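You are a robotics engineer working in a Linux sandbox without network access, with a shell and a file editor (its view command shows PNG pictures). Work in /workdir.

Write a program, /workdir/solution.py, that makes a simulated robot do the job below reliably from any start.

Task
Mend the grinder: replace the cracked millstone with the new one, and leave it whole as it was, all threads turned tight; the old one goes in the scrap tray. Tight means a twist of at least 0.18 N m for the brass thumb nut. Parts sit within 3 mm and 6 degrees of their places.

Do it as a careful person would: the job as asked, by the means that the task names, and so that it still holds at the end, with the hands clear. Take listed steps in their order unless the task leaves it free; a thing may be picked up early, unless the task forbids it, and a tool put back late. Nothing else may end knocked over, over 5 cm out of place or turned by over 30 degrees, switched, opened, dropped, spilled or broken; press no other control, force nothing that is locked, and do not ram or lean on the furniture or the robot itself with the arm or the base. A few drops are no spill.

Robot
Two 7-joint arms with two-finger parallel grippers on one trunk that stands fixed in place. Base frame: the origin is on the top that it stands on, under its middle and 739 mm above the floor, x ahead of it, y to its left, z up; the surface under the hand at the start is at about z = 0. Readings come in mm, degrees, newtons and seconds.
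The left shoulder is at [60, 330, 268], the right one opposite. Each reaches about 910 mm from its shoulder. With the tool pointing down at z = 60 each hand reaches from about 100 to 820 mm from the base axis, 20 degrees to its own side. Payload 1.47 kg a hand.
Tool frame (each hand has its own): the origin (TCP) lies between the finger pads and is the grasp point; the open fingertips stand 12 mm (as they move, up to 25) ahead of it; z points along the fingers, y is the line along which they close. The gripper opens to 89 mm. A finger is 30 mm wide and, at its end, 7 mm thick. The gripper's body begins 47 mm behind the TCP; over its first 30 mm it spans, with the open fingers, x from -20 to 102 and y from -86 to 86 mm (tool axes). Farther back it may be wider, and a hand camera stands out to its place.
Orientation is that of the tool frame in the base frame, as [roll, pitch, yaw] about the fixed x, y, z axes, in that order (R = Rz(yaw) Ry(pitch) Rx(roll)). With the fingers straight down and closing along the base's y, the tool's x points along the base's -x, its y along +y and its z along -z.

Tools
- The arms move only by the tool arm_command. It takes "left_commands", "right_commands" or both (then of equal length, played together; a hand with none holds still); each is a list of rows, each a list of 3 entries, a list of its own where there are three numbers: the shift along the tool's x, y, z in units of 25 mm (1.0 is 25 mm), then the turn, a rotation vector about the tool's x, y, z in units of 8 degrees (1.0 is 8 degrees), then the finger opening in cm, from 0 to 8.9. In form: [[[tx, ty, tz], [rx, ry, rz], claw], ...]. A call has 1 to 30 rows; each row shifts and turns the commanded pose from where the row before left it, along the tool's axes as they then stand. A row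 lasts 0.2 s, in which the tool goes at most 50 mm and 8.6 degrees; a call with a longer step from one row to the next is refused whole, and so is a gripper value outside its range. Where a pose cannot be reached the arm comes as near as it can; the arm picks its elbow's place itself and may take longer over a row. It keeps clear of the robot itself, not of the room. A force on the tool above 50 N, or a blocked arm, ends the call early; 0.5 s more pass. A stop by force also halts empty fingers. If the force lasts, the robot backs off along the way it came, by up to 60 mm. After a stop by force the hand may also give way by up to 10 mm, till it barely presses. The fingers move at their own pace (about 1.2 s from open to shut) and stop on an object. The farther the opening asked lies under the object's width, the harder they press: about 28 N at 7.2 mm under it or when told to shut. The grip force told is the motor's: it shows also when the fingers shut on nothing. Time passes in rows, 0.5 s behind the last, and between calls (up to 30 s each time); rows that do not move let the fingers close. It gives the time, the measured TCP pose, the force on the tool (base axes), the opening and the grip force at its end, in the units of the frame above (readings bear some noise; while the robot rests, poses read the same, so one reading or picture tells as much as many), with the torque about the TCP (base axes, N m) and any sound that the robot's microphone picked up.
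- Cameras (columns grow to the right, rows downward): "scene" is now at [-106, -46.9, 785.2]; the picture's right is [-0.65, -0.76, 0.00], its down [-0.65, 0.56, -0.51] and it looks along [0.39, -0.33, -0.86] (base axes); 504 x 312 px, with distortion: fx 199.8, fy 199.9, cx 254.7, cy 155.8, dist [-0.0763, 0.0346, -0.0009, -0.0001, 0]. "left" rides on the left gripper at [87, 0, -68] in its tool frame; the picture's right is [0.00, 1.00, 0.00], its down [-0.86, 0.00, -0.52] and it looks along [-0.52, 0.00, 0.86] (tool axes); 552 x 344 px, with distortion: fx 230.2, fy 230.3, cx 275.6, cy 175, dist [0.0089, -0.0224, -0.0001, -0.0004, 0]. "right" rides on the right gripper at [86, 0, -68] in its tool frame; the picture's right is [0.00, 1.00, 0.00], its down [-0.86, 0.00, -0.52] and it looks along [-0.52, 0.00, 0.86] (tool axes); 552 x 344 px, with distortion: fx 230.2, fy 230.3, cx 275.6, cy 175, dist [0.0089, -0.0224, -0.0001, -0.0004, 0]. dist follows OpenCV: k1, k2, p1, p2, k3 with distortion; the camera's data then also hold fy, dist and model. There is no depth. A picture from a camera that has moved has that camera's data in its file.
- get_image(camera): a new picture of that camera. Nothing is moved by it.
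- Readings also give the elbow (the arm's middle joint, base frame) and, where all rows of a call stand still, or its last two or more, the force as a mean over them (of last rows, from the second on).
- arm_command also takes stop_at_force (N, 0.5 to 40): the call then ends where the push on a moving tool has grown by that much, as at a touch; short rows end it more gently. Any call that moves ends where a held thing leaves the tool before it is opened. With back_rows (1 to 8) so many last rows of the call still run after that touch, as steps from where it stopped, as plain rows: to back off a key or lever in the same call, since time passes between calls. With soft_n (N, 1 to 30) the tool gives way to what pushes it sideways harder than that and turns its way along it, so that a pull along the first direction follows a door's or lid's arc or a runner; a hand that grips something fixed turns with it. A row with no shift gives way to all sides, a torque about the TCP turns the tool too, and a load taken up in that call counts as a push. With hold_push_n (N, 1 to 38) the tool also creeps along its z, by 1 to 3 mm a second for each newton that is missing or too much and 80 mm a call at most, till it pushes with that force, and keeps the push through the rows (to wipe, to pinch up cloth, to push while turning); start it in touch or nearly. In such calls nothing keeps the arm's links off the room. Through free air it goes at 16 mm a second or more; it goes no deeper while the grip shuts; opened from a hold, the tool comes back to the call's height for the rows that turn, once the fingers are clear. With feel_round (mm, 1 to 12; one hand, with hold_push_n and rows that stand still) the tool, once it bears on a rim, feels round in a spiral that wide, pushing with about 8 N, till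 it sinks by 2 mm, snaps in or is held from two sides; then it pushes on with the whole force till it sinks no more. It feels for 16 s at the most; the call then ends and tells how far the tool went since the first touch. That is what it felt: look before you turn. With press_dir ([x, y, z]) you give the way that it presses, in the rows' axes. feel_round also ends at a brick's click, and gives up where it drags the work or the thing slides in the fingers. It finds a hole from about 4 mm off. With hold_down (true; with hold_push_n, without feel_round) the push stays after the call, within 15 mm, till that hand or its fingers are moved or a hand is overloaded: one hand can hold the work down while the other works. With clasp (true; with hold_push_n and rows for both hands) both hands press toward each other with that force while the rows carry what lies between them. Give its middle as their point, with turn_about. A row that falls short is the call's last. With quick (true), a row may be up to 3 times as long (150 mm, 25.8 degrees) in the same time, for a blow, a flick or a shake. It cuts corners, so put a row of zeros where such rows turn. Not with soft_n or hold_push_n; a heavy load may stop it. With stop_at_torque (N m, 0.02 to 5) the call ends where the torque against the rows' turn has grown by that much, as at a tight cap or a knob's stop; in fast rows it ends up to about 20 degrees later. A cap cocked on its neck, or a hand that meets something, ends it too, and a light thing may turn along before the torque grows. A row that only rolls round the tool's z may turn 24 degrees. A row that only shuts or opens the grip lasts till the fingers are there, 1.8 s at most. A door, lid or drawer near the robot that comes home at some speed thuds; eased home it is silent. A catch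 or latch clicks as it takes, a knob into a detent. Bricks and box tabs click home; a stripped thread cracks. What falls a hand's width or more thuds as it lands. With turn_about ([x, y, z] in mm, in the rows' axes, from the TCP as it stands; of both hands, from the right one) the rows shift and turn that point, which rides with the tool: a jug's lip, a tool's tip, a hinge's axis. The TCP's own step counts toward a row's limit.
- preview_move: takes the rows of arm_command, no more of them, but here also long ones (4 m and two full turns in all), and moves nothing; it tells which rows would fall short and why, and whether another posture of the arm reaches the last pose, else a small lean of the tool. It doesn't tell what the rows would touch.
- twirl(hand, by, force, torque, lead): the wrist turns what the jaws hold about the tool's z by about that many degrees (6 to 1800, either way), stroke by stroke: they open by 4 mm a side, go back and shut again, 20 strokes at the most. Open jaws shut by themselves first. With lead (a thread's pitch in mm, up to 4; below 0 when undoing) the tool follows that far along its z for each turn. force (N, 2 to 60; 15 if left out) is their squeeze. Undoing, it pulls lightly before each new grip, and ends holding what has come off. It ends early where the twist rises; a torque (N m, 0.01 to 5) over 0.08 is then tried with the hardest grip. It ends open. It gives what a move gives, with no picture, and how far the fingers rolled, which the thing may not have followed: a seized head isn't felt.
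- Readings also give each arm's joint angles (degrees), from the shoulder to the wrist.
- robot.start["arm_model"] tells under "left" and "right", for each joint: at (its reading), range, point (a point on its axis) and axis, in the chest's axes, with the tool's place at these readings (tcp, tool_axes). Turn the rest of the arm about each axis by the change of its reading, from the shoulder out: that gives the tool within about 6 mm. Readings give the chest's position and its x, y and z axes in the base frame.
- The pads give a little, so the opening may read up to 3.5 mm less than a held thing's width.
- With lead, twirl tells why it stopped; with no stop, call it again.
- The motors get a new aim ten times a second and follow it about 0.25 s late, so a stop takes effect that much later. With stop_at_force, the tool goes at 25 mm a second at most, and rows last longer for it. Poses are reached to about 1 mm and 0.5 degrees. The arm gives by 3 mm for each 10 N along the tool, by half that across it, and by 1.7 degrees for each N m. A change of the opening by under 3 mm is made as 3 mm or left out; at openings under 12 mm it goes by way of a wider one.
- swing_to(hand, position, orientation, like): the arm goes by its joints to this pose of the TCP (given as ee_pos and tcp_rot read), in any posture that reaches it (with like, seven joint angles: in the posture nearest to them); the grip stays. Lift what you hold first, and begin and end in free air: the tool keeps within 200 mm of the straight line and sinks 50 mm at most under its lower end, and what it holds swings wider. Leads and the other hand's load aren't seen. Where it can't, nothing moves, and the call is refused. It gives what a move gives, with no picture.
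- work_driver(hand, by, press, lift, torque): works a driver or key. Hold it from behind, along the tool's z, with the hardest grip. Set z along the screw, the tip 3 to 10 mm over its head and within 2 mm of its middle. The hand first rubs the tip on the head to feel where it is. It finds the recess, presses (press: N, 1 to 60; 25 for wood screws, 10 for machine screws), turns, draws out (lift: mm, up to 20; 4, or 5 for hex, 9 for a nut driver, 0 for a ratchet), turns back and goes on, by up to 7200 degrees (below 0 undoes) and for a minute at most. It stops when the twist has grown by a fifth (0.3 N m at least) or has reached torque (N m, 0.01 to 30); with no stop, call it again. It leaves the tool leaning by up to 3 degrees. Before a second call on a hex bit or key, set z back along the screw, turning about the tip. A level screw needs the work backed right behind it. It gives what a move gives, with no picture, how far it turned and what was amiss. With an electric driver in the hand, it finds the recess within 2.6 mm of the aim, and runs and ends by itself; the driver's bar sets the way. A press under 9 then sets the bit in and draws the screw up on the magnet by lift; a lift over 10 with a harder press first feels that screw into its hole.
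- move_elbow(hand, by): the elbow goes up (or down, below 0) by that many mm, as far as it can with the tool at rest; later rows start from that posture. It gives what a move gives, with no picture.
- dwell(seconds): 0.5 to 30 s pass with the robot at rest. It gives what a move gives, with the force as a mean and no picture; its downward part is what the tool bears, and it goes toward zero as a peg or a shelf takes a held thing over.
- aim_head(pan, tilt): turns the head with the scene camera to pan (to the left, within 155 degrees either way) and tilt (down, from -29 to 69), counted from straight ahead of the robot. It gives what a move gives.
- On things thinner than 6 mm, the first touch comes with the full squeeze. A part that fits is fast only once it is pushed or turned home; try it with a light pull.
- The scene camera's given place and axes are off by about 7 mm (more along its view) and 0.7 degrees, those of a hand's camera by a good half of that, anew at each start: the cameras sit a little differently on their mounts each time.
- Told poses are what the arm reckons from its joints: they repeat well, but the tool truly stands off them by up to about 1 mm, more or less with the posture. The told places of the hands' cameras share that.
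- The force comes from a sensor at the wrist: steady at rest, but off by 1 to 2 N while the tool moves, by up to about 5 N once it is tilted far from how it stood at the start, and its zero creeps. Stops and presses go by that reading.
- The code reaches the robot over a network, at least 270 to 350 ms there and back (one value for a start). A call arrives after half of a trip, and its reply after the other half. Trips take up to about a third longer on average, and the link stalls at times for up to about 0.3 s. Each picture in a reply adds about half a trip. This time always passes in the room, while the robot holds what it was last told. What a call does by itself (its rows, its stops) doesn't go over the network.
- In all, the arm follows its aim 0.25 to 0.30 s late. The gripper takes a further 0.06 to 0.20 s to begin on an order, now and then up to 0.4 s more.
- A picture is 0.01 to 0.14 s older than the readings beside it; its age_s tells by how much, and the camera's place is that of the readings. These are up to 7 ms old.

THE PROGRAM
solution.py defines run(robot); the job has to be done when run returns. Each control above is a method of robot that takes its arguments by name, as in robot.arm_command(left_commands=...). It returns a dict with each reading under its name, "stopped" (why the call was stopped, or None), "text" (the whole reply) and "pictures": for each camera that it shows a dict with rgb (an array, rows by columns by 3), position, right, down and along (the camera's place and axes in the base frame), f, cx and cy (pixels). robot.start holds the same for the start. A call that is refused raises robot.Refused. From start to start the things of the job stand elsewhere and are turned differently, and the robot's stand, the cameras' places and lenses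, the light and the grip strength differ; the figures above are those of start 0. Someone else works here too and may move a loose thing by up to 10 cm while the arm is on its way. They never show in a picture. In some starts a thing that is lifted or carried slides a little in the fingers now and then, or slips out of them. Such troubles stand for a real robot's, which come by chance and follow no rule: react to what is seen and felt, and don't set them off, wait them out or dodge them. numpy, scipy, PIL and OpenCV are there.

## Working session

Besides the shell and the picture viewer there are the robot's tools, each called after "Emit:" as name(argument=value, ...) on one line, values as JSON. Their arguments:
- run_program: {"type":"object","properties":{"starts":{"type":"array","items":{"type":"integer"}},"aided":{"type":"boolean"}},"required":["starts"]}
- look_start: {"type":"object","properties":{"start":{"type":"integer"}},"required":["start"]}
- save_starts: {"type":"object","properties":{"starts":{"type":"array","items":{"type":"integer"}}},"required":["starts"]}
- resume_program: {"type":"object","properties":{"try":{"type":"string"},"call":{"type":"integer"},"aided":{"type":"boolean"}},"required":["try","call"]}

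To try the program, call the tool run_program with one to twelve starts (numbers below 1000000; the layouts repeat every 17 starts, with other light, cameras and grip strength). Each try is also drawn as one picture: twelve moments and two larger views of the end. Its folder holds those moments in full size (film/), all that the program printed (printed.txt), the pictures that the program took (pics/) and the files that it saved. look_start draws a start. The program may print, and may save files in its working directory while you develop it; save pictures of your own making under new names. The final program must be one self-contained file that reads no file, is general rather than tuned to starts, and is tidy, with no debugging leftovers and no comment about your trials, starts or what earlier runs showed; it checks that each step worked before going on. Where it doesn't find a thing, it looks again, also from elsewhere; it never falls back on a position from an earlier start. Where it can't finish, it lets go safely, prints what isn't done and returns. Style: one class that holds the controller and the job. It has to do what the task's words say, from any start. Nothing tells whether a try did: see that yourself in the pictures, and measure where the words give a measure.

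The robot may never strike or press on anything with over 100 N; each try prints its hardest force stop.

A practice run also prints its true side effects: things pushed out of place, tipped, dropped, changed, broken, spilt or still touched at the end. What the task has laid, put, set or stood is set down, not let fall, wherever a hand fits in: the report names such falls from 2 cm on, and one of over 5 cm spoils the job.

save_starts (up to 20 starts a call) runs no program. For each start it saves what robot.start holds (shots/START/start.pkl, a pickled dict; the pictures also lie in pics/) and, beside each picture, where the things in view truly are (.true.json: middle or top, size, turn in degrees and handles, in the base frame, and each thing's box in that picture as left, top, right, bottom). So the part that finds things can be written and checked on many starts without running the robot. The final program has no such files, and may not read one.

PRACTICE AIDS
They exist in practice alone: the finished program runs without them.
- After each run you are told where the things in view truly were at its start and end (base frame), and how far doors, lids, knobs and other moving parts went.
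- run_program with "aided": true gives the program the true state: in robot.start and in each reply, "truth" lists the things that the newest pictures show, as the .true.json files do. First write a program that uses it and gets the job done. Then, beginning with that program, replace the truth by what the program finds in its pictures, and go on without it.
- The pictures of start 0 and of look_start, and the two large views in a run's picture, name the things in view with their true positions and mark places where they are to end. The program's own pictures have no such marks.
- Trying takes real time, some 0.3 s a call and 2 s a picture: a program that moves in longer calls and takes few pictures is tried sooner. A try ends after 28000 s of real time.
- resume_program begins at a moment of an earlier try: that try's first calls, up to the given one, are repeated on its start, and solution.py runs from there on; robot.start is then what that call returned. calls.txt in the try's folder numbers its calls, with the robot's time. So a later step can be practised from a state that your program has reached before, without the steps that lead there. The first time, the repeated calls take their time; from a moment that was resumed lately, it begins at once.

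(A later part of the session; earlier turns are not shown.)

```bash
cd /workdir && sed -n 1,380p src/b_job.py
```

```text
# ---------------------------------------------------------------------- the controller

class GrinderJob:
    """Controller and job.

    LookupError means that a step went amiss and can be tried again, RuntimeError that the job can't go on.
    """

    def __init__(self, robot):
        self.robot = robot
        self.state = dict(robot.start)
        self.arms = {hand: read_arm(self.state, hand) for hand in HANDS}
        self.claw = {hand: self.opening(hand) for hand in HANDS}
        self.mounts = {hand: (HAND_CAMERA, 0.0) for hand in HANDS}  # the camera's pose on the hand, and how sure it is
        self.offsets = {hand: [] for hand in HANDS}  # between the tool's place as its camera and its reading tell it
        self.table_colour = {}
        self.rests = {}
        self.room = None
        self.busy = self.worker = HANDS[0]
        self.station_yaw = None
        self.stack = ["base", *STRIPPING[::-1]]
        self.proud = 0.0  # how far the top of the stack stands above its seat
        self.places = {}
        self.held = None
        self.strayed = set()  # things that have to be looked for
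        self.unsure = set()  # parts that may have toppled
        self.suspect = set()  # parts that ever were unsure: which way round they lie is checked at each look
        self.spoilt = []  # stances that didn't work
        self.thread_misses = 0
        self.inspected = self.scrapped = self.tight = False

    # ------------------------------------------------------------------ readings and plain moves

    def offset(self, hand):
        return np.median(self.offsets[hand] or [np.zeros(3)], 0)

    def tool(self, hand):
        return (self.state[f"{hand}_ee_pos"] + self.offset(hand),
                Rotation.from_euler("xyz", self.state[f"{hand}_tcp_rot"], degrees=True).as_matrix())

    def stance(self, hand):
        position, axes = self.tool(hand)
        return np.r_[position, heading(axes[:, 1]) + 90, np.degrees(np.arctan2(-axes[2, 0], -axes[2, 2]))]

    def joints(self, hand):
        return np.array(self.state[f"{hand}_joint angles"])

    def opening(self, hand):
        return self.state[f"{hand}_opening"]

    def down(self, hand):
        """The way down, in the tool's axes."""
        return (-self.tool(hand)[1][2]).tolist()

    def load_pose(self):
        return compose(self.tool(self.held.hand), self.held.pose)

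    def stray(self, name, trouble="isn't where it was"):
        """Note that a thing has to be looked for, and break off the step."""
        self.strayed.add(name)
        self.spoilt.append(self.stance(self.busy))
        if name in TILTS:
            self.unsure.add(name)
            if name in self.stack:
                self.stack.remove(name)
                self.places[name], self.proud = self.places["base"], 0.0
        raise LookupError(f"the {name} {trouble}")

    def call(self, control, **arguments):
        """Use a control and keep its readings. Gives why it stopped, if it did."""
        try:
            self.state.update(getattr(self.robot, control)(**arguments))
        except self.robot.Refused as refusal:
            return f"refused ({refusal})"
        stop, held = self.state["stopped"], self.held
        if held and ("left the tool" in (stop or "") or self.opening(held.hand) < held.width - 7):
            origin, axes = self.load_pose()
            self.places[held.name] = upright(origin * [1, 1, 0], heading(axes[:, 0]))
            self.held, self.claw[held.hand] = None, wide(held.name)
            self.stray(held.name, "slipped out of the fingers")
        return stop

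    def rows(self, hand, steps, **options):
        """Play steps in the tool's axes, one to a row."""
        self.busy = hand
        commands = [[(step[:3] / 25).tolist(), (step[3:] / 8).tolist(), self.claw[hand] / 10]
                    for step in np.array(steps, float)]
        return self.call("arm_command", **{f"{hand}_commands": commands}, **options)

    def follow(self, hand, stances, **options):
        """Pass through the stances, a row for each; more where the step is too long for one."""
        path = [self.stance(hand)]
        for stance in stances:
            change = np.r_[stance[:3] - path[-1][:3], wrap(stance[3:] - path[-1][3:])]
            count = int(max(np.linalg.norm(change[:3]) / 44, np.hypot(*change[3:]) / 7)) + 1
            path += list(path[-1] + change * np.arange(1, count + 1)[:, None] / count)
        for part in np.array_split(path[1:], (len(path) - 2) // 30 + 1):
            poses = [self.tool(hand), *zip(part[:, :3], attitudes(part))]
            steps = [step_between(before, after) for before, after in zip(poses, poses[1:])]
            stop = self.rows(hand, steps, **options)
            if stop:
                return stop
            if (np.abs(step_between(self.tool(hand), poses[-1])) > [4, 4, 4, 1.7, 1.7, 1.7]).any():
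                return "the arm fell short"
        return None

    def line(self, hand, stance, step=20.0, **options):
        """Go straight to the stance."""
        start = self.stance(hand)
        change = stance - start
        change[3] = wrap(change[3])
        count = int(max(np.linalg.norm(change[:3]) / step, np.hypot(*change[3:]) / 6)) + 1
        return self.follow(hand, start + change * np.arange(1, count + 1)[:, None] / count, **options)

    def rise(self, hand, z):
        """Go straight up to the height, minding a snag."""
        stance = self.stance(hand)
        if z > stance[2] + 2 and self.line(hand, stance + lifted(z - stance[2]), 5, stop_at_force=12):
            raise LookupError(f"the {hand} hand was held back on its way up")

    def sink(self, hand, stance, ledges=(), force=4.0):
        """Go across and down to the stance till a touch; slowly where the TCP nears a ledge's height."""
        heights = [self.stance(hand)[2]]
        while heights[-1] > stance[2]:
            below = [ledge + 2.5 for ledge in ledges if ledge - 2 < heights[-1]]
            heights.append(max(min(heights[-1] - 0.6, max(below + [heights[-1] - 5])), stance[2]))
        return self.follow(hand, [np.r_[stance[:2], z, stance[3:]] for z in heights], stop_at_force=force)

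    def reach_down(self, hand, stance):
        if self.sink(hand, stance):
            self.spoil(stance, f"the {hand} hand touched something on its way down")

    def spoil(self, stance, trouble):
        """Note that the stance is to be shunned, and break off the step."""
        self.spoilt.append(stance)
        raise LookupError(trouble)

    def shunned(self, stances):
        """How often each stance, or one much like it, hasn't worked."""
        return sum((apart(stances, spoilt) < 15) * (np.abs(wrap(stances - spoilt)[:, 3:]).max(1) < 18)
                   for spoilt in self.spoilt)

    def swing(self, hand, stance):
        """Go through free air to the stance by the joints, which also undoes a twisted posture."""
        self.busy = hand
        return self.call("swing_to", hand=hand, position=stance[:3].tolist(),
                         orientation=Rotation.from_matrix(attitudes(stance)).as_euler("xyz", degrees=True).tolist(),
                         like=natural_postures(self.arms[hand], stance[None, None])[0][0, 0].tolist())

    def set_claw(self, hand, opening):
        self.claw[hand] = min(opening, 89)
        self.rows(hand, np.zeros((1, 6)))

    def roll(self, hand, angle, **options):
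        """Turn the tool about its own axis; above zero is clockwise for a tool that points down."""
        count = int(abs(angle) / 20) + 1
        return self.rows(hand, [(0, 0, 0, 0, 0, angle / count)] * count, **options)

    # ------------------------------------------------------------------ the room and ways through it

    def survey(self):
        """Map the room anew, with what the three cameras show now and what they have shown before."""
        self.map_room((self.room.views if self.room else []) + [self.look(camera) for camera in (*HANDS, "scene")])

    def map_room(self, views):
        """Find the table, the wall behind it and what else stands on it.

        Space is free where the table shows behind it. The job's things are left out, with what they hide close by.
        """
        cells = GRID_ORIGIN + GRID_STEP * np.moveaxis(np.indices(GRID_SIZE), 0, -1)
        ground, free = cells[:, :, 0] * [1, 1, 0], np.zeros(GRID_SIZE, bool)
        for name, pose in self.places.items():
            free[gap_to(SHAPES[name], pose, ground) < SHADOW] = True
        for view in views:
            table = cv2.morphologyEx((view.tints["table"] > 0.5).astype(np.uint8), cv2.MORPH_OPEN, np.ones((4, 4)))
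            free |= sample(table, project(view, cells)) > 0
        labels, _ = ndimage.label(ndimage.binary_opening(free[..., 0], np.ones((3, 3))))
        near = labels[np.linalg.norm(ground, axis=-1) < 450]
        if not near.any():
            raise RuntimeError("the table isn't in sight")
        top = labels == np.bincount(near[near > 0]).argmax()
        middle, size, angle = cv2.minAreaRect(ground[top][:, :2].astype(np.float32))
        middle, outward = np.r_[middle, 0], bearing(angle + 90 * (size[0] > size[1]))
        length = middle + np.linspace(-0.45, 0.45, 40)[:, None] * max(size) * np.cross(UP, outward)
        shades = [np.nanmedian([sample(view.tints["bright"], project(view, length + side * outward), np.nan)
                                for view in views]) for side in np.array([1, -1]) * (min(size) / 2 + 20)]
        if shades[1] < shades[0]:
            outward = -outward
        inset = np.min([size[k] / 2 - np.abs((ground - middle) @ bearing(angle + 90 * k)) for k in (0, 1)], 0)
        inside = np.all([inset > 25] + [apart(ground, arm.foot) > 125 for arm in self.arms.values()], 0)
        filled = np.logical_and.accumulate(~free, -1) & inside[..., None]
        self.room = SimpleNamespace(
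            views=views, wall=(outward, outward @ middle + min(size) / 2), table=ground[inset > -10], ground=ground,
            margin=ndimage.distance_transform_edt(top) * GRID_STEP,
            gaps=ndimage.distance_transform_edt(~filled) * GRID_STEP - GRID_STEP / 2)

    def shape(self, name):
        return stacked(self.stack) if name == "base" else SHAPES[name]

    def floor_at(self, point):
        """The height of what a part would rest on at the point."""
        for name, height in (("tray", TRAY_FLOOR), ("base", PLINTH)):
            if name in self.places and within(SHAPES[name], placed(invert(self.places[name]), np.r_[point[:2], 8])):
                return height
        return 0

    def neighbours(self, name, reach):
        """The other parts that lie on the table within reach of the named one."""
        points = placed(self.places[name], hull(SHAPES[name]))
        return [other for other in BUILDING if other != name and other in self.places
                and gap_to(SHAPES[other], self.places[other], points).min() < reach]

    def gaps(self, hand, points, skip=()):
        """The distance of the points from all that the hand's arm must keep clear of, save the things in skip."""
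        flat, other = points.reshape(-1, 3), HANDS[hand == HANDS[0]]
        outward, distance = self.room.wall
        over_grid = np.maximum(flat[:, 2] - GRID_ORIGIN[2] - GRID_STEP * GRID_SIZE[2], 0)
        gaps = np.minimum(distance - flat @ outward, np.hypot(self.room.gaps[cells_of(flat)], over_grid))
        rest = self.rests[other]
        centres, radii = arm_balls(self.arms[other], rest.joints)
        head = np.outer(np.linspace(0.1, 1, 14), self.robot.start["pictures"]["scene"]["position"])
        centres = np.vstack([centres, placed((rest.stance[:3], attitudes(rest.stance)), IDLE_HAND[:, :3]), head])
        gaps = np.minimum(gaps, (cdist(flat, centres) - np.r_[radii + 20, IDLE_HAND[:, 3], [45] * len(head)]).min(1))
        things = [(self.shape(name), pose) for name, pose in self.places.items() if name not in skip]
        if "base" in self.places and "base" not in skip:
            origin, axes = self.places["base"]
            things += [(GRINDER_BULK, (origin, axes)), (SPOUT, (origin, axes @ turn(-90 * UP)))]
        for shape, pose in [*things, (ARM_FOOT, upright(self.arms[other].foot))]:
            extent = hull(shape)
            near = (apart(flat, pose[0]) < extent[:, 0].max() + 110) & (flat[:, 2] < extent[:, 2].max() + 110)
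            gaps[near] = np.minimum(gaps[near], gap_to(shape, pose, flat[near]))
        return gaps.reshape(points.shape[:-1])

    def load_points(self):
        """Points all round the held part, in the tool's axes."""
        return placed(self.held.pose, hull(SHAPES[self.held.name]))

    def hand_clearance(self, hand, stances, opening, skip=(), laden=False):
        """The room left around the hand at each stance; if laden, around its load too."""
        balls, arm = hand_balls(opening), self.arms[hand]
        if laden:
            balls = np.vstack([balls, np.pad(self.load_points(), ((0, 0), (0, 1)))])
        centres = balls[:, :3] @ np.swapaxes(attitudes(stances), -1, -2) + stances[..., None, :3]
        gaps = np.min([self.gaps(hand, centres, skip), gap_to(ARM_FOOT, upright(arm.foot), centres),
                       np.linalg.norm(centres - arm.points[1], axis=-1) - 75], 0)
        return (gaps - balls[:, 3]).min(-1)

    def arm_clearance(self, hand, joints, reached):
        """The room left around the arm, and within its joints' travel; far below zero where it doesn't reach."""
        centres, radii = arm_balls(self.arms[hand], joints)
        room = (self.gaps(hand, centres[..., 3:, :]) - radii[3:]).min(-1) - 10
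        return np.where(reached, np.minimum(room, ease(self.arms[hand], joints)), -1000)

    def rate(self, hand, stances, opening, skip=(), laden=False, heights=(HOVER, 0)):
        """The least room that hand and arm have as they come down over each stance through these heights."""
        paths = stances[:, None] + lifted(heights)
        return np.minimum(self.hand_clearance(hand, paths, opening, skip, laden),
                          self.arm_clearance(hand, *natural_postures(self.arms[hand], paths))).min(-1)

    def way(self, hand, goal, spare=-8):
        """The stances on a roomy, short way round the arm's foot that ends with so much room to spare, or None."""
        arm, laden = self.arms[hand], bool(self.held) and self.held.hand == hand
        ways = routes(*to_polar(arm, np.array([self.stance(hand), goal])))
        rows = legs(ways, *((28, 6) if laden else (44, 6.5)))
        best, least = None, np.inf
        for batch in np.array_split(rows.sum(1).argsort(), len(ways) // 16):
            if rows[batch[0]].sum() > least - 3:
                break
            paths = from_polar(arm, along(ways[batch], rows[batch].max(0)))
            room = np.minimum(self.hand_clearance(hand, paths, max(self.opening(hand), self.claw[hand]), (), laden),
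                              self.arm_clearance(hand, *postures(arm, self.joints(hand), paths)))
            ends = [room[:, [k]] + 0.2 * np.linalg.norm((paths - paths[:, [k]])[..., :3], axis=-1) for k in (0, -1)]
            cost = rows[batch].sum(1) + 1.5 * (np.minimum(np.min(ends, 0), 28) - room).max(1)
            tightest, given = room.min(1), room[:, [0, -1]].min(1)
            cost += np.maximum(15 - room[:, -1], 0) + 10 * np.maximum(np.minimum(given - 1, 4) - tightest, 0)
            cost[(tightest < np.minimum(given - 8, 4)) | (room[:, -1] < spare)] = np.inf
            if cost.min() < least:
                best, least = batch[cost.argmin()], cost.min()
        return None if best is None else from_polar(arm, along(ways[best], rows[best]))

    def untwist(self, hand):
        """Bring an arm that has got into a twisted posture up into free air, and swing it to its place of rest."""
        distance, azimuth, z, yaw, lean = to_polar(self.arms[hand], self.stance(hand))
        corners = np.array([(distance, azimuth, max(z, 260), yaw, lean), (300, azimuth, FREE_AIR + 60, yaw, lean)])
        self.follow(hand, from_polar(self.arms[hand], corners))
        if self.stance(hand)[2] > FREE_AIR:
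            self.swing(hand, self.rests[hand].stance)

    def cross(self, hand, goal):
        path = self.way(hand, goal)
        if path is None and ease(self.arms[hand], self.joints(hand)) < 5:
            self.untwist(hand)
            path = self.way(hand, goal)
        stop = "there is no free way" if path is None else self.follow(hand, path)
        if stop:
            self.spoil(goal, f"the {hand} hand didn't get where it should: {stop}")

    def retire(self, hand):
        if np.linalg.norm((self.stance(hand) - self.rests[hand].stance)[:3]) > 20:
            self.cross(hand, self.rests[hand].stance)

    def travel(self, hand, goal):
        """Go to the stance, with the other hand out of the way, and raise an elbow that has sunk aside."""
        self.retire(HANDS[hand == HANDS[0]])
        self.cross(hand, goal)
        natural = natural_postures(self.arms[hand], goal[None, None])[0][0, 0]
        elbows = arm_frames(self.arms[hand], np.array([natural, self.joints(hand)]))[2][:, 3]
        if elbows[1, 2] < elbows[0, 2] - 6:
            self.call("move_elbow", hand=hand, by=200)

    # ------------------------------------------------------------------ looking

    def look(self, camera):
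        """A new picture, with all that is needed to measure in it."""
        picture = self.robot.get_image(camera=camera)["pictures"][camera]
        rgb = picture["rgb"].astype(np.float32)
        if camera not in self.table_colour:
            colours = colour(rgb)
            reddish = (colours[..., 0] > 0.25) & (np.abs(colours[..., 1] - 0.2) < 0.27)
            if reddish.mean() < 0.02:
                raise RuntimeError(f"the {camera} camera doesn't show the table")
            self.table_colour[camera] = np.median(colours[reddish], 0)
        view = SimpleNamespace(
            rgb=rgb, edges=edge_field(rgb), tints=tint_maps(rgb, self.table_colour[camera]), eye=camera_pose(picture),
            f=picture["f"], fy=picture.get("fy", picture["f"]), cx=picture["cx"], cy=picture["cy"],
            dist=picture.get("dist", [0] * 5), tool=None, opening=None, load=None)
        if camera in HANDS:
            view.tool, view.opening = compose(view.eye, invert(HAND_CAMERA)), self.opening(camera)
            self.offsets[camera].append(view.tool[0] - self.state[f"{camera}_ee_pos"])
            if view.opening > 85 and self.mounts[camera][1] < 0.8:
                self.calibrate(camera, view)
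            view.eye = compose(view.tool, self.mounts[camera][0])
            if self.held and self.held.hand == camera:
                view.load = SHAPES[self.held.name], compose(view.tool, self.held.pose)
        return view

    def calibrate(self, hand, view):
        """Find where the camera truly sits on the hand, from how it shows the open fingers."""
        shape, pose, frame = finger_shape(view.opening), view.tool, view.tool[1]
        view = without(view, "opening")
        for steps in (lattice((14, 2), (8, 0.5), (14, 2)), lattice((2, 0.5), (1, 0.25), (2, 0.5))):
            pose = shifted(pose, frame, search(view, shape, pose, frame, steps)[0])
        pose, support = fit(view, shape, pose, frame, (20, 20, 20, 0, 0, 0))
        if support > max(self.mounts[hand][1], 0.6):
            self.mounts[hand] = compose(invert(pose), view.eye), support

    def recognise(self, name, view, pose, reach):
        """The pose near the given one that suits the thing best, in any way that it may lie, and its score."""
        guesses, yaw = [pose], heading(pose[1][:, 0])
        if name == "base":
            guesses = [upright(pose[0], yaw + 90 * k) for k in range(4)]
            if "crank" not in self.stack:
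                guesses = [max(guesses, key=lambda guess: guess[1][:, 0] @ self.places["base"][1][:, 0])]
        elif name in self.unsure:
            ground = placed(pose, middle_of(name))
            ground[2] = self.floor_at(ground)
            guesses = [resting(name, ground, yaw + spin, tilt) for tilt in TILTS[name]
                       for spin in (range(0, 360, 12) if tilt % 180 and name != "crank" else [0])]
        found = [match(view, self.shape(name), guess, reach, 12 * (name in PERIODS)) for guess in guesses]
        return max(found, key=lambda result: result[1] + 0.06 * (tilt_of(result[0]) < 1))

    def exposure(self, name, view, pose):
        """How much of a part at this pose the view would show: none if something else stands in the line of sight."""
        sight = np.linspace(placed(pose, middle_of(name)), view.eye[0], 80)
        clear = self.gaps(self.busy, sight, ["tray", *self.strayed]).min() > 3
        return clear * visible(view, placed(pose, hull(SHAPES[name]))).mean() ** 3

    def find(self, name, views):
        """Look for a thing all over the table. Tells whether the views show it, and notes where."""
        origins = (self.room.table[:, None] + [(0, 0, 0), (5, 5, 0), (0, 5, 0), (5, 0, 0)]).reshape(-1, 3)
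        others = [(GRINDER_BULK if other == "base" else SHAPES[other], pose) for other, pose in self.places.items()
                  if other not in (name, "tray", *self.strayed)]
        for shape, pose in others + [(ARM_FOOT, upright(arm.foot)) for arm in self.arms.values()]:
            origins = origins[gap_to(shape, pose, origins + 10 * UP) > 0]
        yaws, tints = np.arange(0, PERIODS.get(name, 15), 15), 2 if name in self.unsure else None
        scores = np.prod([[likeness(view, name, origins, turn(yaw * UP))[:tints] for view in views] for yaw in yaws], 2)
        total, found = (scores.max(1) + scores.mean(1)) / 2, []
        for _ in range(6):
```

```bash
cd /workdir && sed -n 381,740p src/b_job.py
```

```text
            k, i = np.unravel_index(total.argmax(), total.shape)
            view = views[scores[k, :, i].argmax()]
            pose, score = self.recognise(name, view, upright(origins[i], yaws[k]), 24 if name in self.unsure else 14)
            if name in self.unsure:
                score *= self.exposure(name, view, pose)
            found.append((pose, score * np.sqrt(total[k, i] * np.prod(likeness(view, name, *pose)[1:]))))
            total[:, apart(origins, origins[i]) < 45] = 0
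        pose, score = max(found, key=lambda result: result[1])
        if score < (0.25 if name == "base" else 0.4):
            return False
        self.places[name] = pose
        self.strayed.discard(name)
        return True

    def outlooks(self, name=None):
        """Stances from which to look around: down on the named thing's last place from two sides, then from afar."""
        hands = sorted(HANDS, key=lambda hand: hand != self.busy)
        for hand in hands if name in self.places else ():
            yaws = np.arange(0, 360, 20)
            stances = stances_at(self.places[name][0] * [1, 1, 0] + 270 * UP - 20 * bearing(yaws), yaws, -19)
            room = np.minimum(self.rate(hand, stances, 89, heights=(0,)), 30)
            room -= 0.02 * np.abs(wrap(yaws - self.stance(hand)[3])) + 8 * self.shunned(stances)
            for _ in range(2):
                if room.max() > 10:
                    yield hand, stances[room.argmax()]
                room[np.abs(wrap(yaws - yaws[room.argmax()])) < 70] = 0
        for outward, hand in product((-50, -15, 20, -85, 55, 90), hands):
            yield hand, overlook(self.arms[hand], outward * np.sign(self.arms[hand].foot[1]))

    def seek(self, name):
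        """Look for a thing from one side after another, till it is found."""
        for hand, stance in self.outlooks(name):
            self.claw[hand] = 89
            with suppress(LookupError):
                self.travel(hand, stance)
                if self.find(name, [self.look(hand)]):
                    return
        raise RuntimeError(f"the {name} is nowhere to be seen")

    def locate(self, name, view, reach):
        """Measure how a thing lies on the table, near where it should be."""
        pose, score = self.recognise(name, view, self.places[name], reach)
        slack = (min(reach, 3), min(reach, 3), 1, 0, 0, 3 * (name in PERIODS or 1 < tilt_of(pose) < 179))
        found, support = fit(view, SHAPES[name], pose, LEVEL, slack)
        if support < 0.4 or score + support < 0.92:
            self.stray(name)
        self.suspect |= self.unsure
        if name in self.suspect and name in MARKS and wrong_way_round(view, name, found, self.places[name]):
            pose, _ = match(view, SHAPES[name], compose(pose, (2 * middle_of(name), turn([0, 180, 0]))), 6)
            found, _ = fit(view, SHAPES[name], pose, LEVEL, slack)
        self.places[name] = np.r_[found[0][:2], pose[0][2]], found[1]
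        return self.places[name]

    def locate_base(self, view, height):
        """Measure where the grinder's axis is at this height. It is never taken for granted, as it yields to a push."""
        origin, axes = self.places["base"]
        pose = np.r_[origin[:2], height], axes
        step, score = search(view, stacked(self.stack, None, -height), pose, LEVEL, lattice((16, 1), (16, 1)),
                             (0.004, 0.004, 0, 0, 0, 0))
        if score < 0.35:
            self.stray("base")
        (origin, axes), _ = fit(view, stacked(self.stack, ["base"], -height), shifted(pose, LEVEL, step), LEVEL,
                                (3, 3, 1.5, 0.3, 0.3, 1))
        self.places["base"] = upright(origin - height * UP, heading(axes[:, 0]))

    def locate_top(self, view):
        """Measure how the topmost part sits on the grinder.

        One that has fallen may hang anywhere on the spindle. Else the nut's height is best known from its turns.
        """
        name, (origin, axes) = self.stack[-1], self.places["base"]
        shape, frame = stacked(self.stack, [name], -SEATS[name]), axes
        pose = origin + (SEATS[name] + self.proud) * UP, axes @ turn([0, CRANK_SAG * (name == "crank"), 0])
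        spin = (12, 1.5) if name == "crank" else None
        steps = lattice((2, 1), (2, 1), (2, 1), None, None, spin)
        if name in self.unsure:
            shape, reach = SHAPES[name], (SPINDLE_TOP - SEATS[name]) / 2
            steps = lattice((3, 1.5), (3, 1.5), (reach + 1, 1), None, None, spin) + np.eye(6)[2] * (reach - self.proud)
        step, score = search(view, shape, pose, frame, steps, (0.01, 0.01, 0.0003, 0, 0, 0.002))
        slack = (1.5, 1.5, 1, 0, 0.5, 3) if name == "crank" else (1.5, 1.5, 1, 0, 0, 0)
        pose, support = fit(view, shape, shifted(pose, frame, step * [0, 0, 1, 1, 1, 1]), frame, slack,
                            step * [1, 1, 0, 0, 0, 0])
        if score < 0.4 or support < 0.35:
            self.stray(name, "isn't in its seat")
        proud = pose[0][2] - origin[2] - SEATS[name]
        if name != "nut" or name in self.unsure:
            self.proud = proud if proud > 3 else 0.0
        self.unsure.discard(name)
        return np.r_[pose[0][:2], origin[2] + SEATS[name] + self.proud], pose[1]

    def locate_load(self, view):
        """Measure how the held part lies in the fingers: it can slide along the pads and pivot between them."""
        (shape, pose), frame = view.load, turn(self.stance(self.held.hand)[3] * UP)
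        view, costs = without(view, "load"), (0.006, 0, 0.004, 0, 0.002, 0)
        slack = np.array([2, 0.5, 0.6, 0, 0.7, 1.5 * (self.held.name == "crank")])
        near, near_score = search(view, shape, pose, frame, lattice((3, 1), (1, 0.5), (2, 1)), costs)
        far, far_score = search(view, shape, pose, frame, lattice((8, 1), None, (12, 1), None, (16, 4)), costs)
        if far_score > near_score + 0.05:
            pose, support = fit(view, shape, shifted(pose, frame, far), frame, slack * [1, 1, 3, 1, 4, 1])
        else:
            pose, support = fit(view, shape, pose, frame, slack, near)
        self.held.seen = support > 0.3
        if self.held.seen:
            self.held.pose = compose(invert(view.tool), pose)

    # ------------------------------------------------------------------ choosing grips and places

    def stations(self):
        """The arms and sides with room to reach in under the spindle's top, each as (merit, room, hand, yaw)."""
        origin, axes = self.places["base"]
        offs, choices = np.arange(-150, 151, 15), []
        for hand, arm in self.arms.items():
            azimuth = heading(origin - arm.foot)
            tops = np.vstack([mounting_stances("nut", origin + SEATS["nut"] * UP, azimuth + np.array([0, -90, 90])),
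                              mounting_stances("crank", origin + SEATS["crank"] * UP, heading(-axes[:, 0]))])
            sides = mounting_stances(NEW, origin + SEATS[NEW] * UP, azimuth + offs)
            room = np.minimum(self.rate(hand, sides, 89, ["base"], heights=(170, 85, 0)),
                              self.rate(hand, tops, 50, ["base"], heights=(55, 0)).min())
            merit = np.minimum(room, 20) + 0.1 * room - 0.02 * (np.abs(offs) + apart(origin, arm.foot))
            merit += 6 * (hand == self.worker and self.station_yaw is not None)
            choices += [choice for choice in zip(merit, room, [hand] * len(offs), azimuth + offs) if choice[1] > -5]
        return choices

    def choose_station(self):
        """Pick the arm that does the work, and its side. What seems in the way may only have been hidden so far."""
        for hand, stance in self.outlooks():
            choices = self.stations()
            if choices:
                *_, self.worker, self.station_yaw = max(choices)
                return
            with suppress(LookupError):
                self.travel(hand, stance)
                self.survey()
        raise RuntimeError("neither arm has room to work on the grinder")

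    def best_grip(self, name, pose, options):
        """The best of the stances that the options hold for each hand, to grip the part at the pose."""
        skip = [name] + ["tray"] * (self.floor_at(pose[0]) == TRAY_FLOOR)
        handles = placed(pose, np.array([HANDLES[name], middle_of(name)]))
        grips = [SimpleNamespace(merit=-np.inf, room=-np.inf)]
        for hand, stances in options.items():
            if len(stances):
                off = np.abs(to_polar(self.arms[hand], stances)[:, 3])
                room = np.where(off < 172, self.rate(hand, stances, wide(name), skip), -1000)
                merit = np.minimum(room, 16) + 0.15 * room - 0.02 * off + 0.12 * np.minimum(stances[:, 4], 0)
                merit -= 5 * (hand != self.worker) + 0.3 * apart(stances, handles[:, None]).min(0) + 100 * (room < -3)
                merit -= 12 * self.shunned(stances)
                k = merit.argmax()
                grips.append(SimpleNamespace(hand=hand, stance=stances[k], room=room[k], merit=merit[k]))
        return max(grips, key=lambda grip: grip.merit)

    def next_grip(self, name, pose):
        """The best grip that gets the part on: one that rights it, or that takes it to the tray or the grinder."""
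        stances = handle_stances(name, pose)
        if tilt_of(pose) > 8:
            options = dict.fromkeys(HANDS, stances[[rights(stance, pose) for stance in stances]])
        elif name == OLD:
            there, options = handle_stances(name, upright(self.tray_floor())), {}
            for hand in HANDS:
                leans = there[self.rate(hand, there, wide(name), [name, "tray"]) > 8, 4]
                options[hand] = stances[np.isin(stances[:, 4], leans)]
        else:
            yaws = [heading(-pose[1][:, 0])] if name == "crank" else np.arange(0, 360, 10)
            options = {self.worker: mounting_stances(name, pose[0], yaws)}
        return self.best_grip(name, pose, options)

    def choose_grip(self, name):
        """The grip that gets a part on; where that has no room, any with which it can be taken elsewhere."""
        pose = self.places[name]
        grip = self.next_grip(name, pose)
        if grip.room < 8 or grip.merit < 0:
            other = self.best_grip(name, pose, dict.fromkeys(HANDS, handle_stances(name, pose)))
            grip = other if other.merit > grip.merit + 3 else grip
        return grip

    def choose_drag(self, name):
        """The best stance in which shut fingers bear on a flat stone, to drag it toward the hand."""
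        origin, yaws = self.places[name][0], np.arange(0, 360, 6)
        stances = stances_at(origin + 19 * bearing(yaws) + (STONE_HEIGHT + finger_depth(0, LEAN)) * UP, yaws, LEAN)
        track, drags = np.linspace(0, DRAG, 5)[:, None, None] * bearing(yaws), []
        for hand in HANDS:
            free = self.gaps(hand, origin + track + 9 * UP, [name])
            room = np.min([self.rate(hand, stances + np.pad(shift, ((0, 0), (0, 2))), 0, [name]) for shift in track], 0)
            room[(free.min(0) < np.minimum(free[0], 34) - 1) | (free[-1] < 40)] = -1000
            room[self.room.margin[cells_of(origin + track[-1])[:2]] < 50] = -1000
            merit = room - 12 * self.shunned(stances)
            k = merit.argmax()
            drags.append(SimpleNamespace(hand=hand, stance=stances[k], room=room[k], merit=merit[k]))
        return max(drags, key=lambda drag: drag.merit)

    def tray_floor(self):
        return np.r_[self.places["tray"][0][:2], TRAY_FLOOR]

    def load_stances(self, points, yaws):
        """The stances with these yaws in which the held part rests on the points."""
        origin, axes = self.held.pose
        lean = self.stance(self.held.hand)[4] if by_faces(axes) else resting_lean(axes[:, 2])
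        stances = stances_at(points, yaws, lean)
        tools = attitudes(stances)
        stances[..., :2] -= (tools @ origin)[..., :2]
        stances[..., 2] -= (tools[..., 2, :] @ np.vstack([self.load_points(), origin]).T).min(-1)
        return stances

    def free_spots(self):
        """Free places for the held part, the best first, each with the stance in which it is set down there."""
        name, hand = self.held.name, self.held.hand
        foot, base = self.arms[hand].foot, self.places["base"][0]
        spots, margin = self.room.ground[::3, ::3].reshape(-1, 3), self.room.margin[::3, ::3].ravel()
        azimuth, free = heading((spots - foot).T), self.gaps(hand, spots + 10 * UP) - GRIPS[name][0] / 2
        cost = 0.06 * apart(spots, base) - 0.3 * np.minimum(free, 80) + 0.3 * np.maximum(120 - margin, 0)
        cost += 0.05 * np.abs(azimuth - heading(base - foot)) + np.maximum(np.abs(azimuth) - 110, 0)
        for other in {NEW, "tray"} & set(self.places):
            cost += 0.3 * np.maximum(190 - apart(spots, self.places[other][0]), 0)
        usable = np.all([margin > 75, free > 30, apart(spots, foot) < 640, np.hypot(*spots.T[:2]) > 190]
                        + [apart(spots, arm.foot) > 240 for arm in self.arms.values()]
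                        + [apart(spots, spoilt) > 80 for spoilt in self.spoilt], 0)
        offs = np.arange(-165, 166, 15)
        swivel = np.abs(offs - to_polar(self.arms[hand], self.stance(hand))[3]) + np.abs(offs) / 2
        order = np.flatnonzero(usable)[cost[usable].argsort()]
        for batch in np.array_split(order, len(order) // 60 + 1) if len(order) else ():
            stances = self.load_stances(spots[batch, None], azimuth[batch, None] + offs)
            room = self.rate(hand, stances.reshape(-1, 5), wide(name), laden=True).reshape(len(batch), -1)
            total = np.where(room > 12, cost[batch, None] + 0.05 * swivel - 0.7 * room, np.inf)
            for k in total.min(1).argsort()[:np.isfinite(total).any(1).sum()]:
                yield spots[batch[k]], stances[k, total[k].argmin()]

    def choose_spot(self):
        """A place and the hand's yaw there, if possible one from which the held part can be taken for its next step."""
        name, pose = self.held.name, self.held.pose
        handy = ((spot, stance) for spot, stance in islice(self.free_spots(), 200)
                 if self.next_grip(name, settled(compose((stance[:3], attitudes(stance)), pose), 0)).room > 12)
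        for choices, spare in ((islice(handy, 8), 8), (islice(self.free_spots(), 0, 200, 40), -8)):
            for spot, stance in choices:
                if self.way(self.held.hand, stance + lifted(HOVER), spare) is not None:
                    return spot, stance[3]
        raise RuntimeError(f"there is no free place for the {name}")

    # ------------------------------------------------------------------ taking and setting down

    def close_on(self, name, hand, pose):
        """Shut the fingers on the part that lies at the pose; they draw it to their middle."""
        self.set_claw(hand, 0)
        if name != "crank" and tilt_of(pose) < 1:
            pose = upright(pose[0], self.stance(hand)[3])
        origin, axes = compose(invert(self.tool(hand)), pose)
        width = 2 * middle_of(name)[2] if by_faces(axes) else GRIPS[name][0]
        if abs(self.opening(hand) - width) > 5:
            self.set_claw(hand, wide(name))
            self.stray(name, "wasn't between the fingers")
        origin[1] -= min(placed((origin, axes), np.array([HANDLES[name], middle_of(name)]))[:, 1], key=abs)
        self.held = SimpleNamespace(name=name, hand=hand, width=width, pose=(origin, axes), seen=True)

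    def let_go(self):
        name, hand, self.held = self.held.name, self.held.hand, None
        self.set_claw(hand, GRIPS[name][0] + 14)

    def drag(self, name, hand, stance):
        """Draw a flat stone out of a tight spot, with the shut fingers pressed on its top."""
        planned, self.claw[hand] = self.places[name], 0
        self.travel(hand, stance + lifted(HOVER))
        stance = carried(name, stance, planned, self.locate(name, self.look(hand), 10))
        touched = self.sink(hand, stance - lifted(5), stance[2] + np.array([3, -1]), 2)
        if not touched:
            self.stray(name)
        if self.stance(hand)[2] > stance[2] + 5:
            self.spoil(stance, f"the {hand} hand touched something on its way down")
        shift = DRAG * bearing(stance[3])
        self.line(hand, self.stance(hand) + np.r_[shift, 0, 0], 5, hold_push_n=4, press_dir=self.down(hand))
        self.places[name] = planned[0] + shift, planned[1]
        self.rise(hand, stance[2] + HOVER)
        self.locate(name, self.look(hand), 24)

    def pick(self, name):
        """Take a part from the table, or first one that crowds it. Looks again on the way: it may have been moved."""
        if self.choose_grip(name).room < 6:
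            name = max([name, *self.neighbours(name, 25)], key=lambda part: self.choose_grip(part).merit)
        planned, grip = self.places[name], self.choose_grip(name)
        if min(grip.room, grip.merit) < 6 and SHAPES[name] is STONE and tilt_of(planned) % 180 < 1:
            drag = self.choose_drag(name)
            if drag.merit > max(grip.merit, 8):
                self.drag(name, drag.hand, drag.stance)
                return
        if grip.room < -3:
            self.stray(name, "lies where no hand has room to take it")
        hand, self.claw[grip.hand] = grip.hand, wide(name)
        self.travel(hand, grip.stance + lifted(HOVER))
        pose = self.locate(name, self.look(hand), 24)
        self.unsure.discard(name)
        if apart(pose[0], planned[0]) > 8 or pose[1][:, 2] @ planned[1][:, 2] < 0.96:
            return
        try:
            self.reach_down(hand, carried(name, grip.stance, planned, pose))
        except LookupError:
            for doubts in (self.strayed, self.unsure):
                doubts.update(self.neighbours(name, 150))
            raise
        pose = self.locate(name, self.look(hand), 1)
        if pose[1][:, 2] @ planned[1][:, 2] < 0:
            raise LookupError(f"the {name} lies the other way round")
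        stance = carried(name, grip.stance, planned, pose)
        if abs((stance - self.stance(hand))[:3] @ bearing(stance[3])) > 1.3:
            self.line(hand, stance, stop_at_force=4)
        self.close_on(name, hand, pose)
        del self.places[name]
        if tilt_of(pose) > 8:
            self.unsure.add(name)
        self.rise(hand, stance[2] + HOVER)

    def set_down(self, point, yaw):
        """Set the held part down on the point by touch, and see that it stays there."""
        name, hand = self.held.name, self.held.hand
        stance = self.load_stances(point, yaw)
        self.travel(hand, stance + lifted(HOVER))
        view = self.look(hand)
        self.locate_load(view)
        around = ring(GRIPS[name][0] / 2 + 8, 0, 24) + point
        around = around[visible(view, around)]
        if point[2] == TRAY_FLOOR:
            if apart(self.locate("tray", view, 40)[0], point) > 15:
                raise LookupError("the tray has been moved")
            point = self.tray_floor()
        elif len(around) > 5 and sample(view.tints["table"], project(view, around)).mean() < 0.6:
            self.spoil(stance, f"the place chosen for the {name} isn't free")
        stance = self.load_stances(point, yaw)
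        stance[2] = max(stance[2], point[2] + finger_depth(GRIPS[name][0], stance[4]))
        self.line(hand, stance + lifted(30), stop_at_force=8)
        touched = self.sink(hand, stance - lifted(12), stance[2] + np.array([1, -3, -7]), 2)
        if not touched or self.stance(hand)[2] > stance[2] + (8 if self.held.seen else 16):
            self.spoil(stance, f"the {name} didn't meet the table where it should")
        self.places[name] = settled(self.load_pose(), point[2])
        if tilt_of(self.places[name]) > 1 or not self.held.seen:
            self.unsure.add(name)
        self.let_go()
        self.rise(hand, stance[2] + HOVER)
        self.locate(name, self.look(hand), 9)

    def park(self):
        self.set_down(*self.choose_spot())

    def scrap(self):
        """Lay the old stone in the tray; where the grip on it can't lay it flat there, stand it aside for another."""
        hand = self.held.hand
        stances = self.load_stances(self.tray_floor(), np.arange(0, 360, 10))
        grip = self.best_grip(OLD, upright(self.tray_floor()), {hand: stances})
        if grip.room < 6 or grip.merit < -5 or attitudes(grip.stance)[2] @ self.held.pose[1][:, 2] < 0.98:
            self.park()
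            return
        self.set_down(self.tray_floor(), grip.stance[3])
        self.scrapped = apart(self.places[OLD][0], self.tray_floor()) < 20 and tilt_of(self.places[OLD]) < 8

    # ------------------------------------------------------------------ work on the grinder

    def over_grinder(self, name):
        """The stance that grips the part in its seat, and the one from which the hand goes down to it."""
        origin, axes = self.places["base"]
        yaw = {"nut": heading(origin - self.arms[self.worker].foot), "crank": heading(-axes[:, 0])}
        stance = mounting_stances(name, origin + SEATS[name] * UP, yaw.get(name, self.station_yaw))
        return stance, stance + lifted(max(OVER_SPINDLE - SEATS[name], 50))

    def inspect(self):
```

```bash
cd /workdir && sed -n 741,1070p src/b_job.py
```

```text
        """Take a close look at the grinder, and settle which arm works on it from which side."""
        self.choose_station()
        self.claw[self.worker] = 89
        self.travel(self.worker, self.over_grinder("nut")[1])
        view, shape = self.look(self.worker), stacked(self.stack)
        pose, _ = self.recognise("base", view, self.places["base"], 24)
        step, _ = search(view, shape, pose, LEVEL, lattice(*[None] * 5, (180 if "crank" in self.stack else 10, 1)))
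        self.places["base"] = shifted(pose, LEVEL, step)
        self.locate_base(view, SEATS["crank"])
        self.choose_station()
        self.inspected = True

    def look_at_top(self):
        """Measure the grinder and its topmost part from where the working hand is."""
        view = self.look(self.worker)
        self.locate_base(view, min(SEATS[self.stack[-1]] + self.proud + 10, 205))
        return self.locate_top(view)

    def approach(self):
        """Bring the open fingers to just above the topmost part on the grinder, and measure how it sits."""
        name, hand = self.stack[-1], self.worker
        self.claw[hand] = wide(name)
        stance, hover = self.over_grinder(name)
        self.travel(hand, hover)
        if name in self.unsure:
            self.look_at_top()
        elif hover[2] > stance[2] + self.proud + 60:
            self.locate_base(self.look(hand), SEATS[name] + 40)
        if hover[2] > stance[2] + self.proud + 60:
            self.reach_down(hand, self.over_grinder(name)[0] + lifted(self.proud + 45))
        return self.look_at_top()

    def take_off(self):
        """Lift the topmost part off the spindle."""
        name, hand = self.stack[-1], self.worker
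        origin, axes = pose = self.approach()
        level = stance = mounting_stances(name, origin, self.over_grinder(name)[0][3])
        if name == "crank":
            sag, hub = np.degrees(np.arcsin(-axes[2, 0])), placed(pose, middle_of(name))
            level = np.r_[hub[:2], level[2], heading(-axes[:, 0]), 0]
            stance = np.r_[hub + turn(sag * axes[:, 1]) @ (level[:3] - hub), level[3], -sag]
        self.reach_down(hand, stance)
        if name == "nut":
            self.unscrew(stance)
        else:
            self.close_on(name, hand, pose)
        self.stack.pop()
        self.proud = 0.0
        if name == "crank":
            self.line(hand, level + lifted(2), 1.5)
        self.rise(hand, self.over_grinder(name)[1][2])

    def turn_back(self, stance):
        """Roll the open hand round to the stance."""
        arm = self.arms[self.worker]
        angle = to_polar(arm, self.stance(self.worker))[3] - to_polar(arm, stance)[3]
        if abs(angle) > 12:
            self.roll(self.worker, angle - 5 * np.sign(angle))
        self.line(self.worker, stance)

    def thread_holds(self):
        """Whether the thread keeps the gripped nut from following a light pull."""
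        return self.rows(self.worker, [(0, 0, -0.6, 0, 0, 0)] * 10, stop_at_force=4) is not None

    def unscrew(self, stance):
        """Undo the nut by half turns, till a light pull finds it free. Ends holding it."""
        hand, seated = self.worker, stance - lifted(self.proud)
        if self.proud < 5:
            self.call("twirl", hand=hand, by=-40, force=40, lead=-PITCH)
        for _ in range(20):
            self.claw[hand] = GRIPS["nut"][0] + 12
            self.turn_back(seated + [0, 0, self.proud, -90, 0])
            self.close_on("nut", hand, upright(np.r_[seated[:2], SEATS["nut"] + self.proud]))
            self.roll(hand, -180)
            self.proud = min(self.proud + PITCH / 2, THREAD)
            if not self.thread_holds():
                return
            self.let_go()
        raise LookupError("the nut doesn't come off")

    def screw_down(self):
        """Run the nut down by half turns till it is snug, and tighten it. If it jams or runs idle, take it off."""
        hand = self.worker
        seated = mounting_stances("nut", self.approach()[0] - self.proud * UP, self.over_grinder("nut")[0][3])
        self.reach_down(hand, seated + lifted(self.proud))
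        for _ in range(18):
            self.claw[hand] = GRIPS["nut"][0] + 12
            self.turn_back(seated + [0, 0, self.proud, 90, 0])
            self.close_on("nut", hand, upright(np.r_[seated[:2], SEATS["nut"] + self.proud]))
            snug = self.roll(hand, 180, stop_at_torque=SNUG_TORQUE)
            self.proud = max(self.proud - PITCH * abs(wrap(seated[3] + 90 - self.stance(hand)[3])) / 360, 0)
            self.let_go()
            if snug and self.proud < 2.5:
                self.tighten(seated + lifted(self.proud))
                return
        self.unsure.add("nut")
        self.back_off()
        self.take_off()

    def tighten(self, stance):
        """Turn the snug nut tight, and see that it sits."""
        hand = self.worker
        self.turn_back(stance + [0, 0, 0, 30, 0])
        stop = self.call("twirl", hand=hand, by=180, force=40, torque=TIGHT_TORQUE, lead=PITCH)
        self.set_claw(hand, wide("nut"))
        self.rise(hand, self.over_grinder("nut")[1][2])
        self.look_at_top()
        self.tight = "rose to the torque" in (stop or "")

    def mountable(self):
        """Whether the held part lies in the working hand as the grinder needs it."""
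        name, stance = self.held.name, self.load_stances(np.zeros(3), 0)
        ahead, _, above, _, lean = stance - mounting_stances(name, np.zeros(3), 0)
        axes = attitudes(stance) @ self.held.pose[1]
        return (self.held.hand == self.worker and self.held.seen and axes[2, 2] > 0.99 and -3 < above < 9
                and abs(ahead) < (2.5 if name == "nut" else 8) and abs(lean) < (3 if name == "nut" else 6)
                and (name != "crank" or axes[0, 0] < -0.97))

    def take_aim(self, yaw):
        """Measure the held part and the grinder in one picture. Gives the stance that brings it into its seat."""
        name, view = self.held.name, self.look(self.worker)
        self.locate_load(view)
        if not self.mountable():
            raise LookupError(f"the {name} has shifted in the fingers")
        self.locate_base(view, min([*LEDGES[name], 205]))
        origin, axes = self.places["base"]
        if name == "crank":
            yaw = heading(axes[:, 0]) + self.stance(self.worker)[3] - heading(self.load_pose()[1][:, 0])
        elif name == "hopper":
            origin = self.locate_top(view)[0] - SEATS["cover"] * UP
        elif name == "nut":
            hub = placed(self.locate_top(view), middle_of("crank"))
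            origin = np.r_[hub[:2], origin[2]] + turn(yaw * UP) @ NUT_SHIFTS[self.thread_misses % len(NUT_SHIFTS)]
        return self.load_stances(origin + (SEATS[name] + THREAD * (name == "nut")) * UP, yaw)

    def work_down(self, aim, ledges):
        """Get on with a part that stops short of the aim: by a firmer push, and on the spindle by feeling round."""
        hand, slender = self.worker, self.held.name not in ("cover", "hopper")
        for _ in range(3):
            here = self.stance(hand)
            if not aim[2] + 3 < here[2] < ledges[0] + (3 if slender else -3):
                return
            self.sink(hand, np.r_[here[:2], aim[2] - 6, aim[3:]], ledges, 5)
            if slender and np.abs(self.stance(hand)[2] - ledges[:-1]).min() < 3:
                self.rows(hand, np.zeros((2, 6)), hold_push_n=4, feel_round=3, press_dir=self.down(hand))

    def feel_in(self, aim):
        """Let the held part down to the aim; where it stays on a ledge, try the likeliest place not yet tried."""
        name, hand = self.held.name, self.worker
        ledges = aim[2] + np.array([*LEDGES[name], SEATS[name]]) - SEATS[name]
        offsets = lattice((3, 0.2), (3, 0.2))[:, :3]
        odds = (1 + np.square(offsets / [1.6, 1, 1]).sum(1)) ** -2.5
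        offsets = offsets @ turn(aim[3] * UP).T
        for _ in range(12):
            best = offsets[ndimage.gaussian_filter(odds.reshape(31, 31), 3).argmax()]
            if not self.sink(hand, aim + np.r_[best[:2], -6, 0, 0], ledges, 2):
                break
            self.work_down(aim, ledges)
            missed = self.stance(hand) - aim
            if missed[2] < 3:
                return
            odds *= 1 - 0.9 * np.exp(-0.5 * apart(offsets, missed) ** 4)
            self.rise(hand, max(self.stance(hand)[2], ledges[0]) + 3.5)
        raise LookupError(f"the {name} doesn't go into its seat")

    def put_on(self):
        """Put the held part into its seat and see that it sits; of the nut, start the thread."""
        name, hand = self.held.name, self.worker
        stance, hover = self.over_grinder(name)
        yaw = stance[3] + 88 * (name == "nut")
        self.travel(hand, self.load_stances(self.places["base"][0] + (SEATS[name] + hover[2] - stance[2]) * UP, yaw))
        aim = self.take_aim(yaw)
        if name in ("cover", "hopper"):
            self.reach_down(hand, aim + lifted(LEDGES[name][0] - SEATS[name] + 38))
            aim = self.take_aim(yaw)
        self.feel_in(aim)
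        if name == "nut":
            self.roll(hand, 175, hold_push_n=3)
            if not self.thread_holds():
                self.thread_misses += 1
                raise LookupError("the nut's thread didn't take")
        self.stack.append(name)
        self.proud = (THREAD - PITCH / 2) * (name == "nut")
        self.let_go()
        self.claw[hand] = wide(name)
        self.rise(hand, self.stance(hand)[2] + 45)
        self.look_at_top()
        self.rise(hand, hover[2])

    # ------------------------------------------------------------------ the job

    def get_ready(self):
        """Raise both hands to where their cameras overlook the table, and find the things of the job."""
        for hand, arm in self.arms.items():
            stance = overlook(arm, to_polar(arm, self.stance(hand))[1])
            self.claw[hand] = 89
            if self.swing(hand, stance) or self.opening(hand) < 85:
                self.line(hand, stance, 40)
            self.rests[hand] = SimpleNamespace(stance=stance, joints=self.joints(hand))
        self.survey()
        missing = [name for name in ("base", "tray", NEW) if not self.find(name, self.room.views)]
        for hand in HANDS:
            self.stand_aside(hand)
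        for name in missing:
            self.seek(name)
        self.survey()

    def stand_aside(self, hand):
        """Turn the raised arm outward, as far as there is room, and make that its place of rest."""
        arm, side = self.arms[hand], np.sign(self.arms[hand].foot[1])
        azimuths = side * np.arange(side * to_polar(arm, self.stance(hand))[1] + 10, 30, 10)
        stances = [overlook(arm, azimuth) for azimuth in azimuths]
        stances = list(takewhile(lambda stance: self.rate(hand, stance[None], 89, heights=(0,)) > 25, stances))
        if stances:
            self.follow(hand, stances)
            self.rests[hand] = SimpleNamespace(stance=self.stance(hand), joints=self.joints(hand))

    def regain(self):
        """Look for a thing that has strayed; on the spindle first, if it was lost over the grinder."""
        name = min(self.strayed)
        if self.held:
            self.park()
            return
        if name in TILTS and apart(self.places[name][0], self.places["base"][0]) < 40:
            self.stack.append(name)
            self.strayed.remove(name)
            del self.places[name]
            with suppress(LookupError):
                self.approach()
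            self.back_off()
        if name in self.strayed:
            self.seek(name)
            self.inspected &= name != "base"

    def back_off(self):
        """Go straight up till the hand and its load are clear. A load that sticks on the spindle is left there."""
        hand = self.busy
        if not self.held:
            self.set_claw(hand, max(self.claw[hand], self.opening(hand) + 14 * (self.claw[hand] == 0)))
        stance = self.stance(hand)
        lowest = self.load_pose()[0][2] if self.held else stance[2] - finger_depth(self.opening(hand), stance[4]) - 4
        at_grinder = "base" in self.places and apart(stance, self.places["base"][0]) < 60
        try:
            self.rise(hand, stance[2] + (OVER_SPINDLE + 12 * (not self.held) if at_grinder else HOVER) - lowest)
        except LookupError:
            if self.held:
                self.abandon_load()
            raise

    def abandon_load(self):
        """Let the held part down till it rests on something, and let go of it."""
        name, hand = self.held.name, self.held.hand
        self.sink(hand, self.stance(hand) - lifted(self.load_pose()[0][2] + 10), force=3)
        self.places[name] = upright(self.load_pose()[0] * [1, 1, 0])
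        self.let_go()
        self.stray(name, "had to be left")

    def advance(self):
        """Do the next thing that the state of the job asks for."""
        built = self.stack[1:] == list(BUILDING[:len(self.stack) - 1]) and (not self.proud or "nut" in self.stack)
        due = OLD if not self.scrapped else BUILDING[min(len(self.stack), len(BUILDING)) - 1]
        if self.strayed:
            self.regain()
        elif self.held:
            if self.held.name == OLD:
                self.scrap()
            elif built and self.held.name == due and self.mountable():
                self.put_on()
            else:
                self.park()
        elif not self.inspected:
            self.inspect()
        elif not built:
            self.take_off()
        elif "nut" in self.stack:
            self.screw_down()
        else:
            self.pick(due)

    def work(self):
        """Advance the job till it is done, backing off after each step that went amiss."""
        self.get_ready()
        tries, trouble = Counter(), "the job doesn't get on"
        while not self.tight:
            stage = tuple(self.stack), self.scrapped
            tries[stage] += 1
            if tries[stage] > 48:
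                raise RuntimeError(trouble)
            try:
                self.advance()
            except LookupError as error:
                trouble = str(error)
                print(f"Trying again, as {trouble}.")
                with suppress(LookupError):
                    self.back_off()

    def leave(self):
        """Set down what is still held, and take the hands clear."""
        for step in (self.back_off, self.park, self.abandon_load):
            if self.held:
                with suppress(LookupError, RuntimeError):
                    step()
        if self.room:
            with suppress(LookupError):
                self.back_off()
                self.retire(self.busy)

    def undone(self):
        """What is still left to do."""
        left = [f"the {name} isn't on the grinder" for name in BUILDING if name not in self.stack]
        left += ["the cracked millstone isn't in the tray"] * (not self.scrapped)
        return left + ["the nut isn't tight"] * ("nut" in self.stack and (OLD not in self.stack or bool(self.proud)))

    def run(self):
        """Do the job. Whatever stops it, tell what isn't done and let go safely."""
        try:
            self.work()
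        except Exception as error:
            print(f"Stopped, as {error}. Not done: {'; '.join(self.undone())}.")
        self.leave()


def run(robot):
    GrinderJob(robot).run()
```

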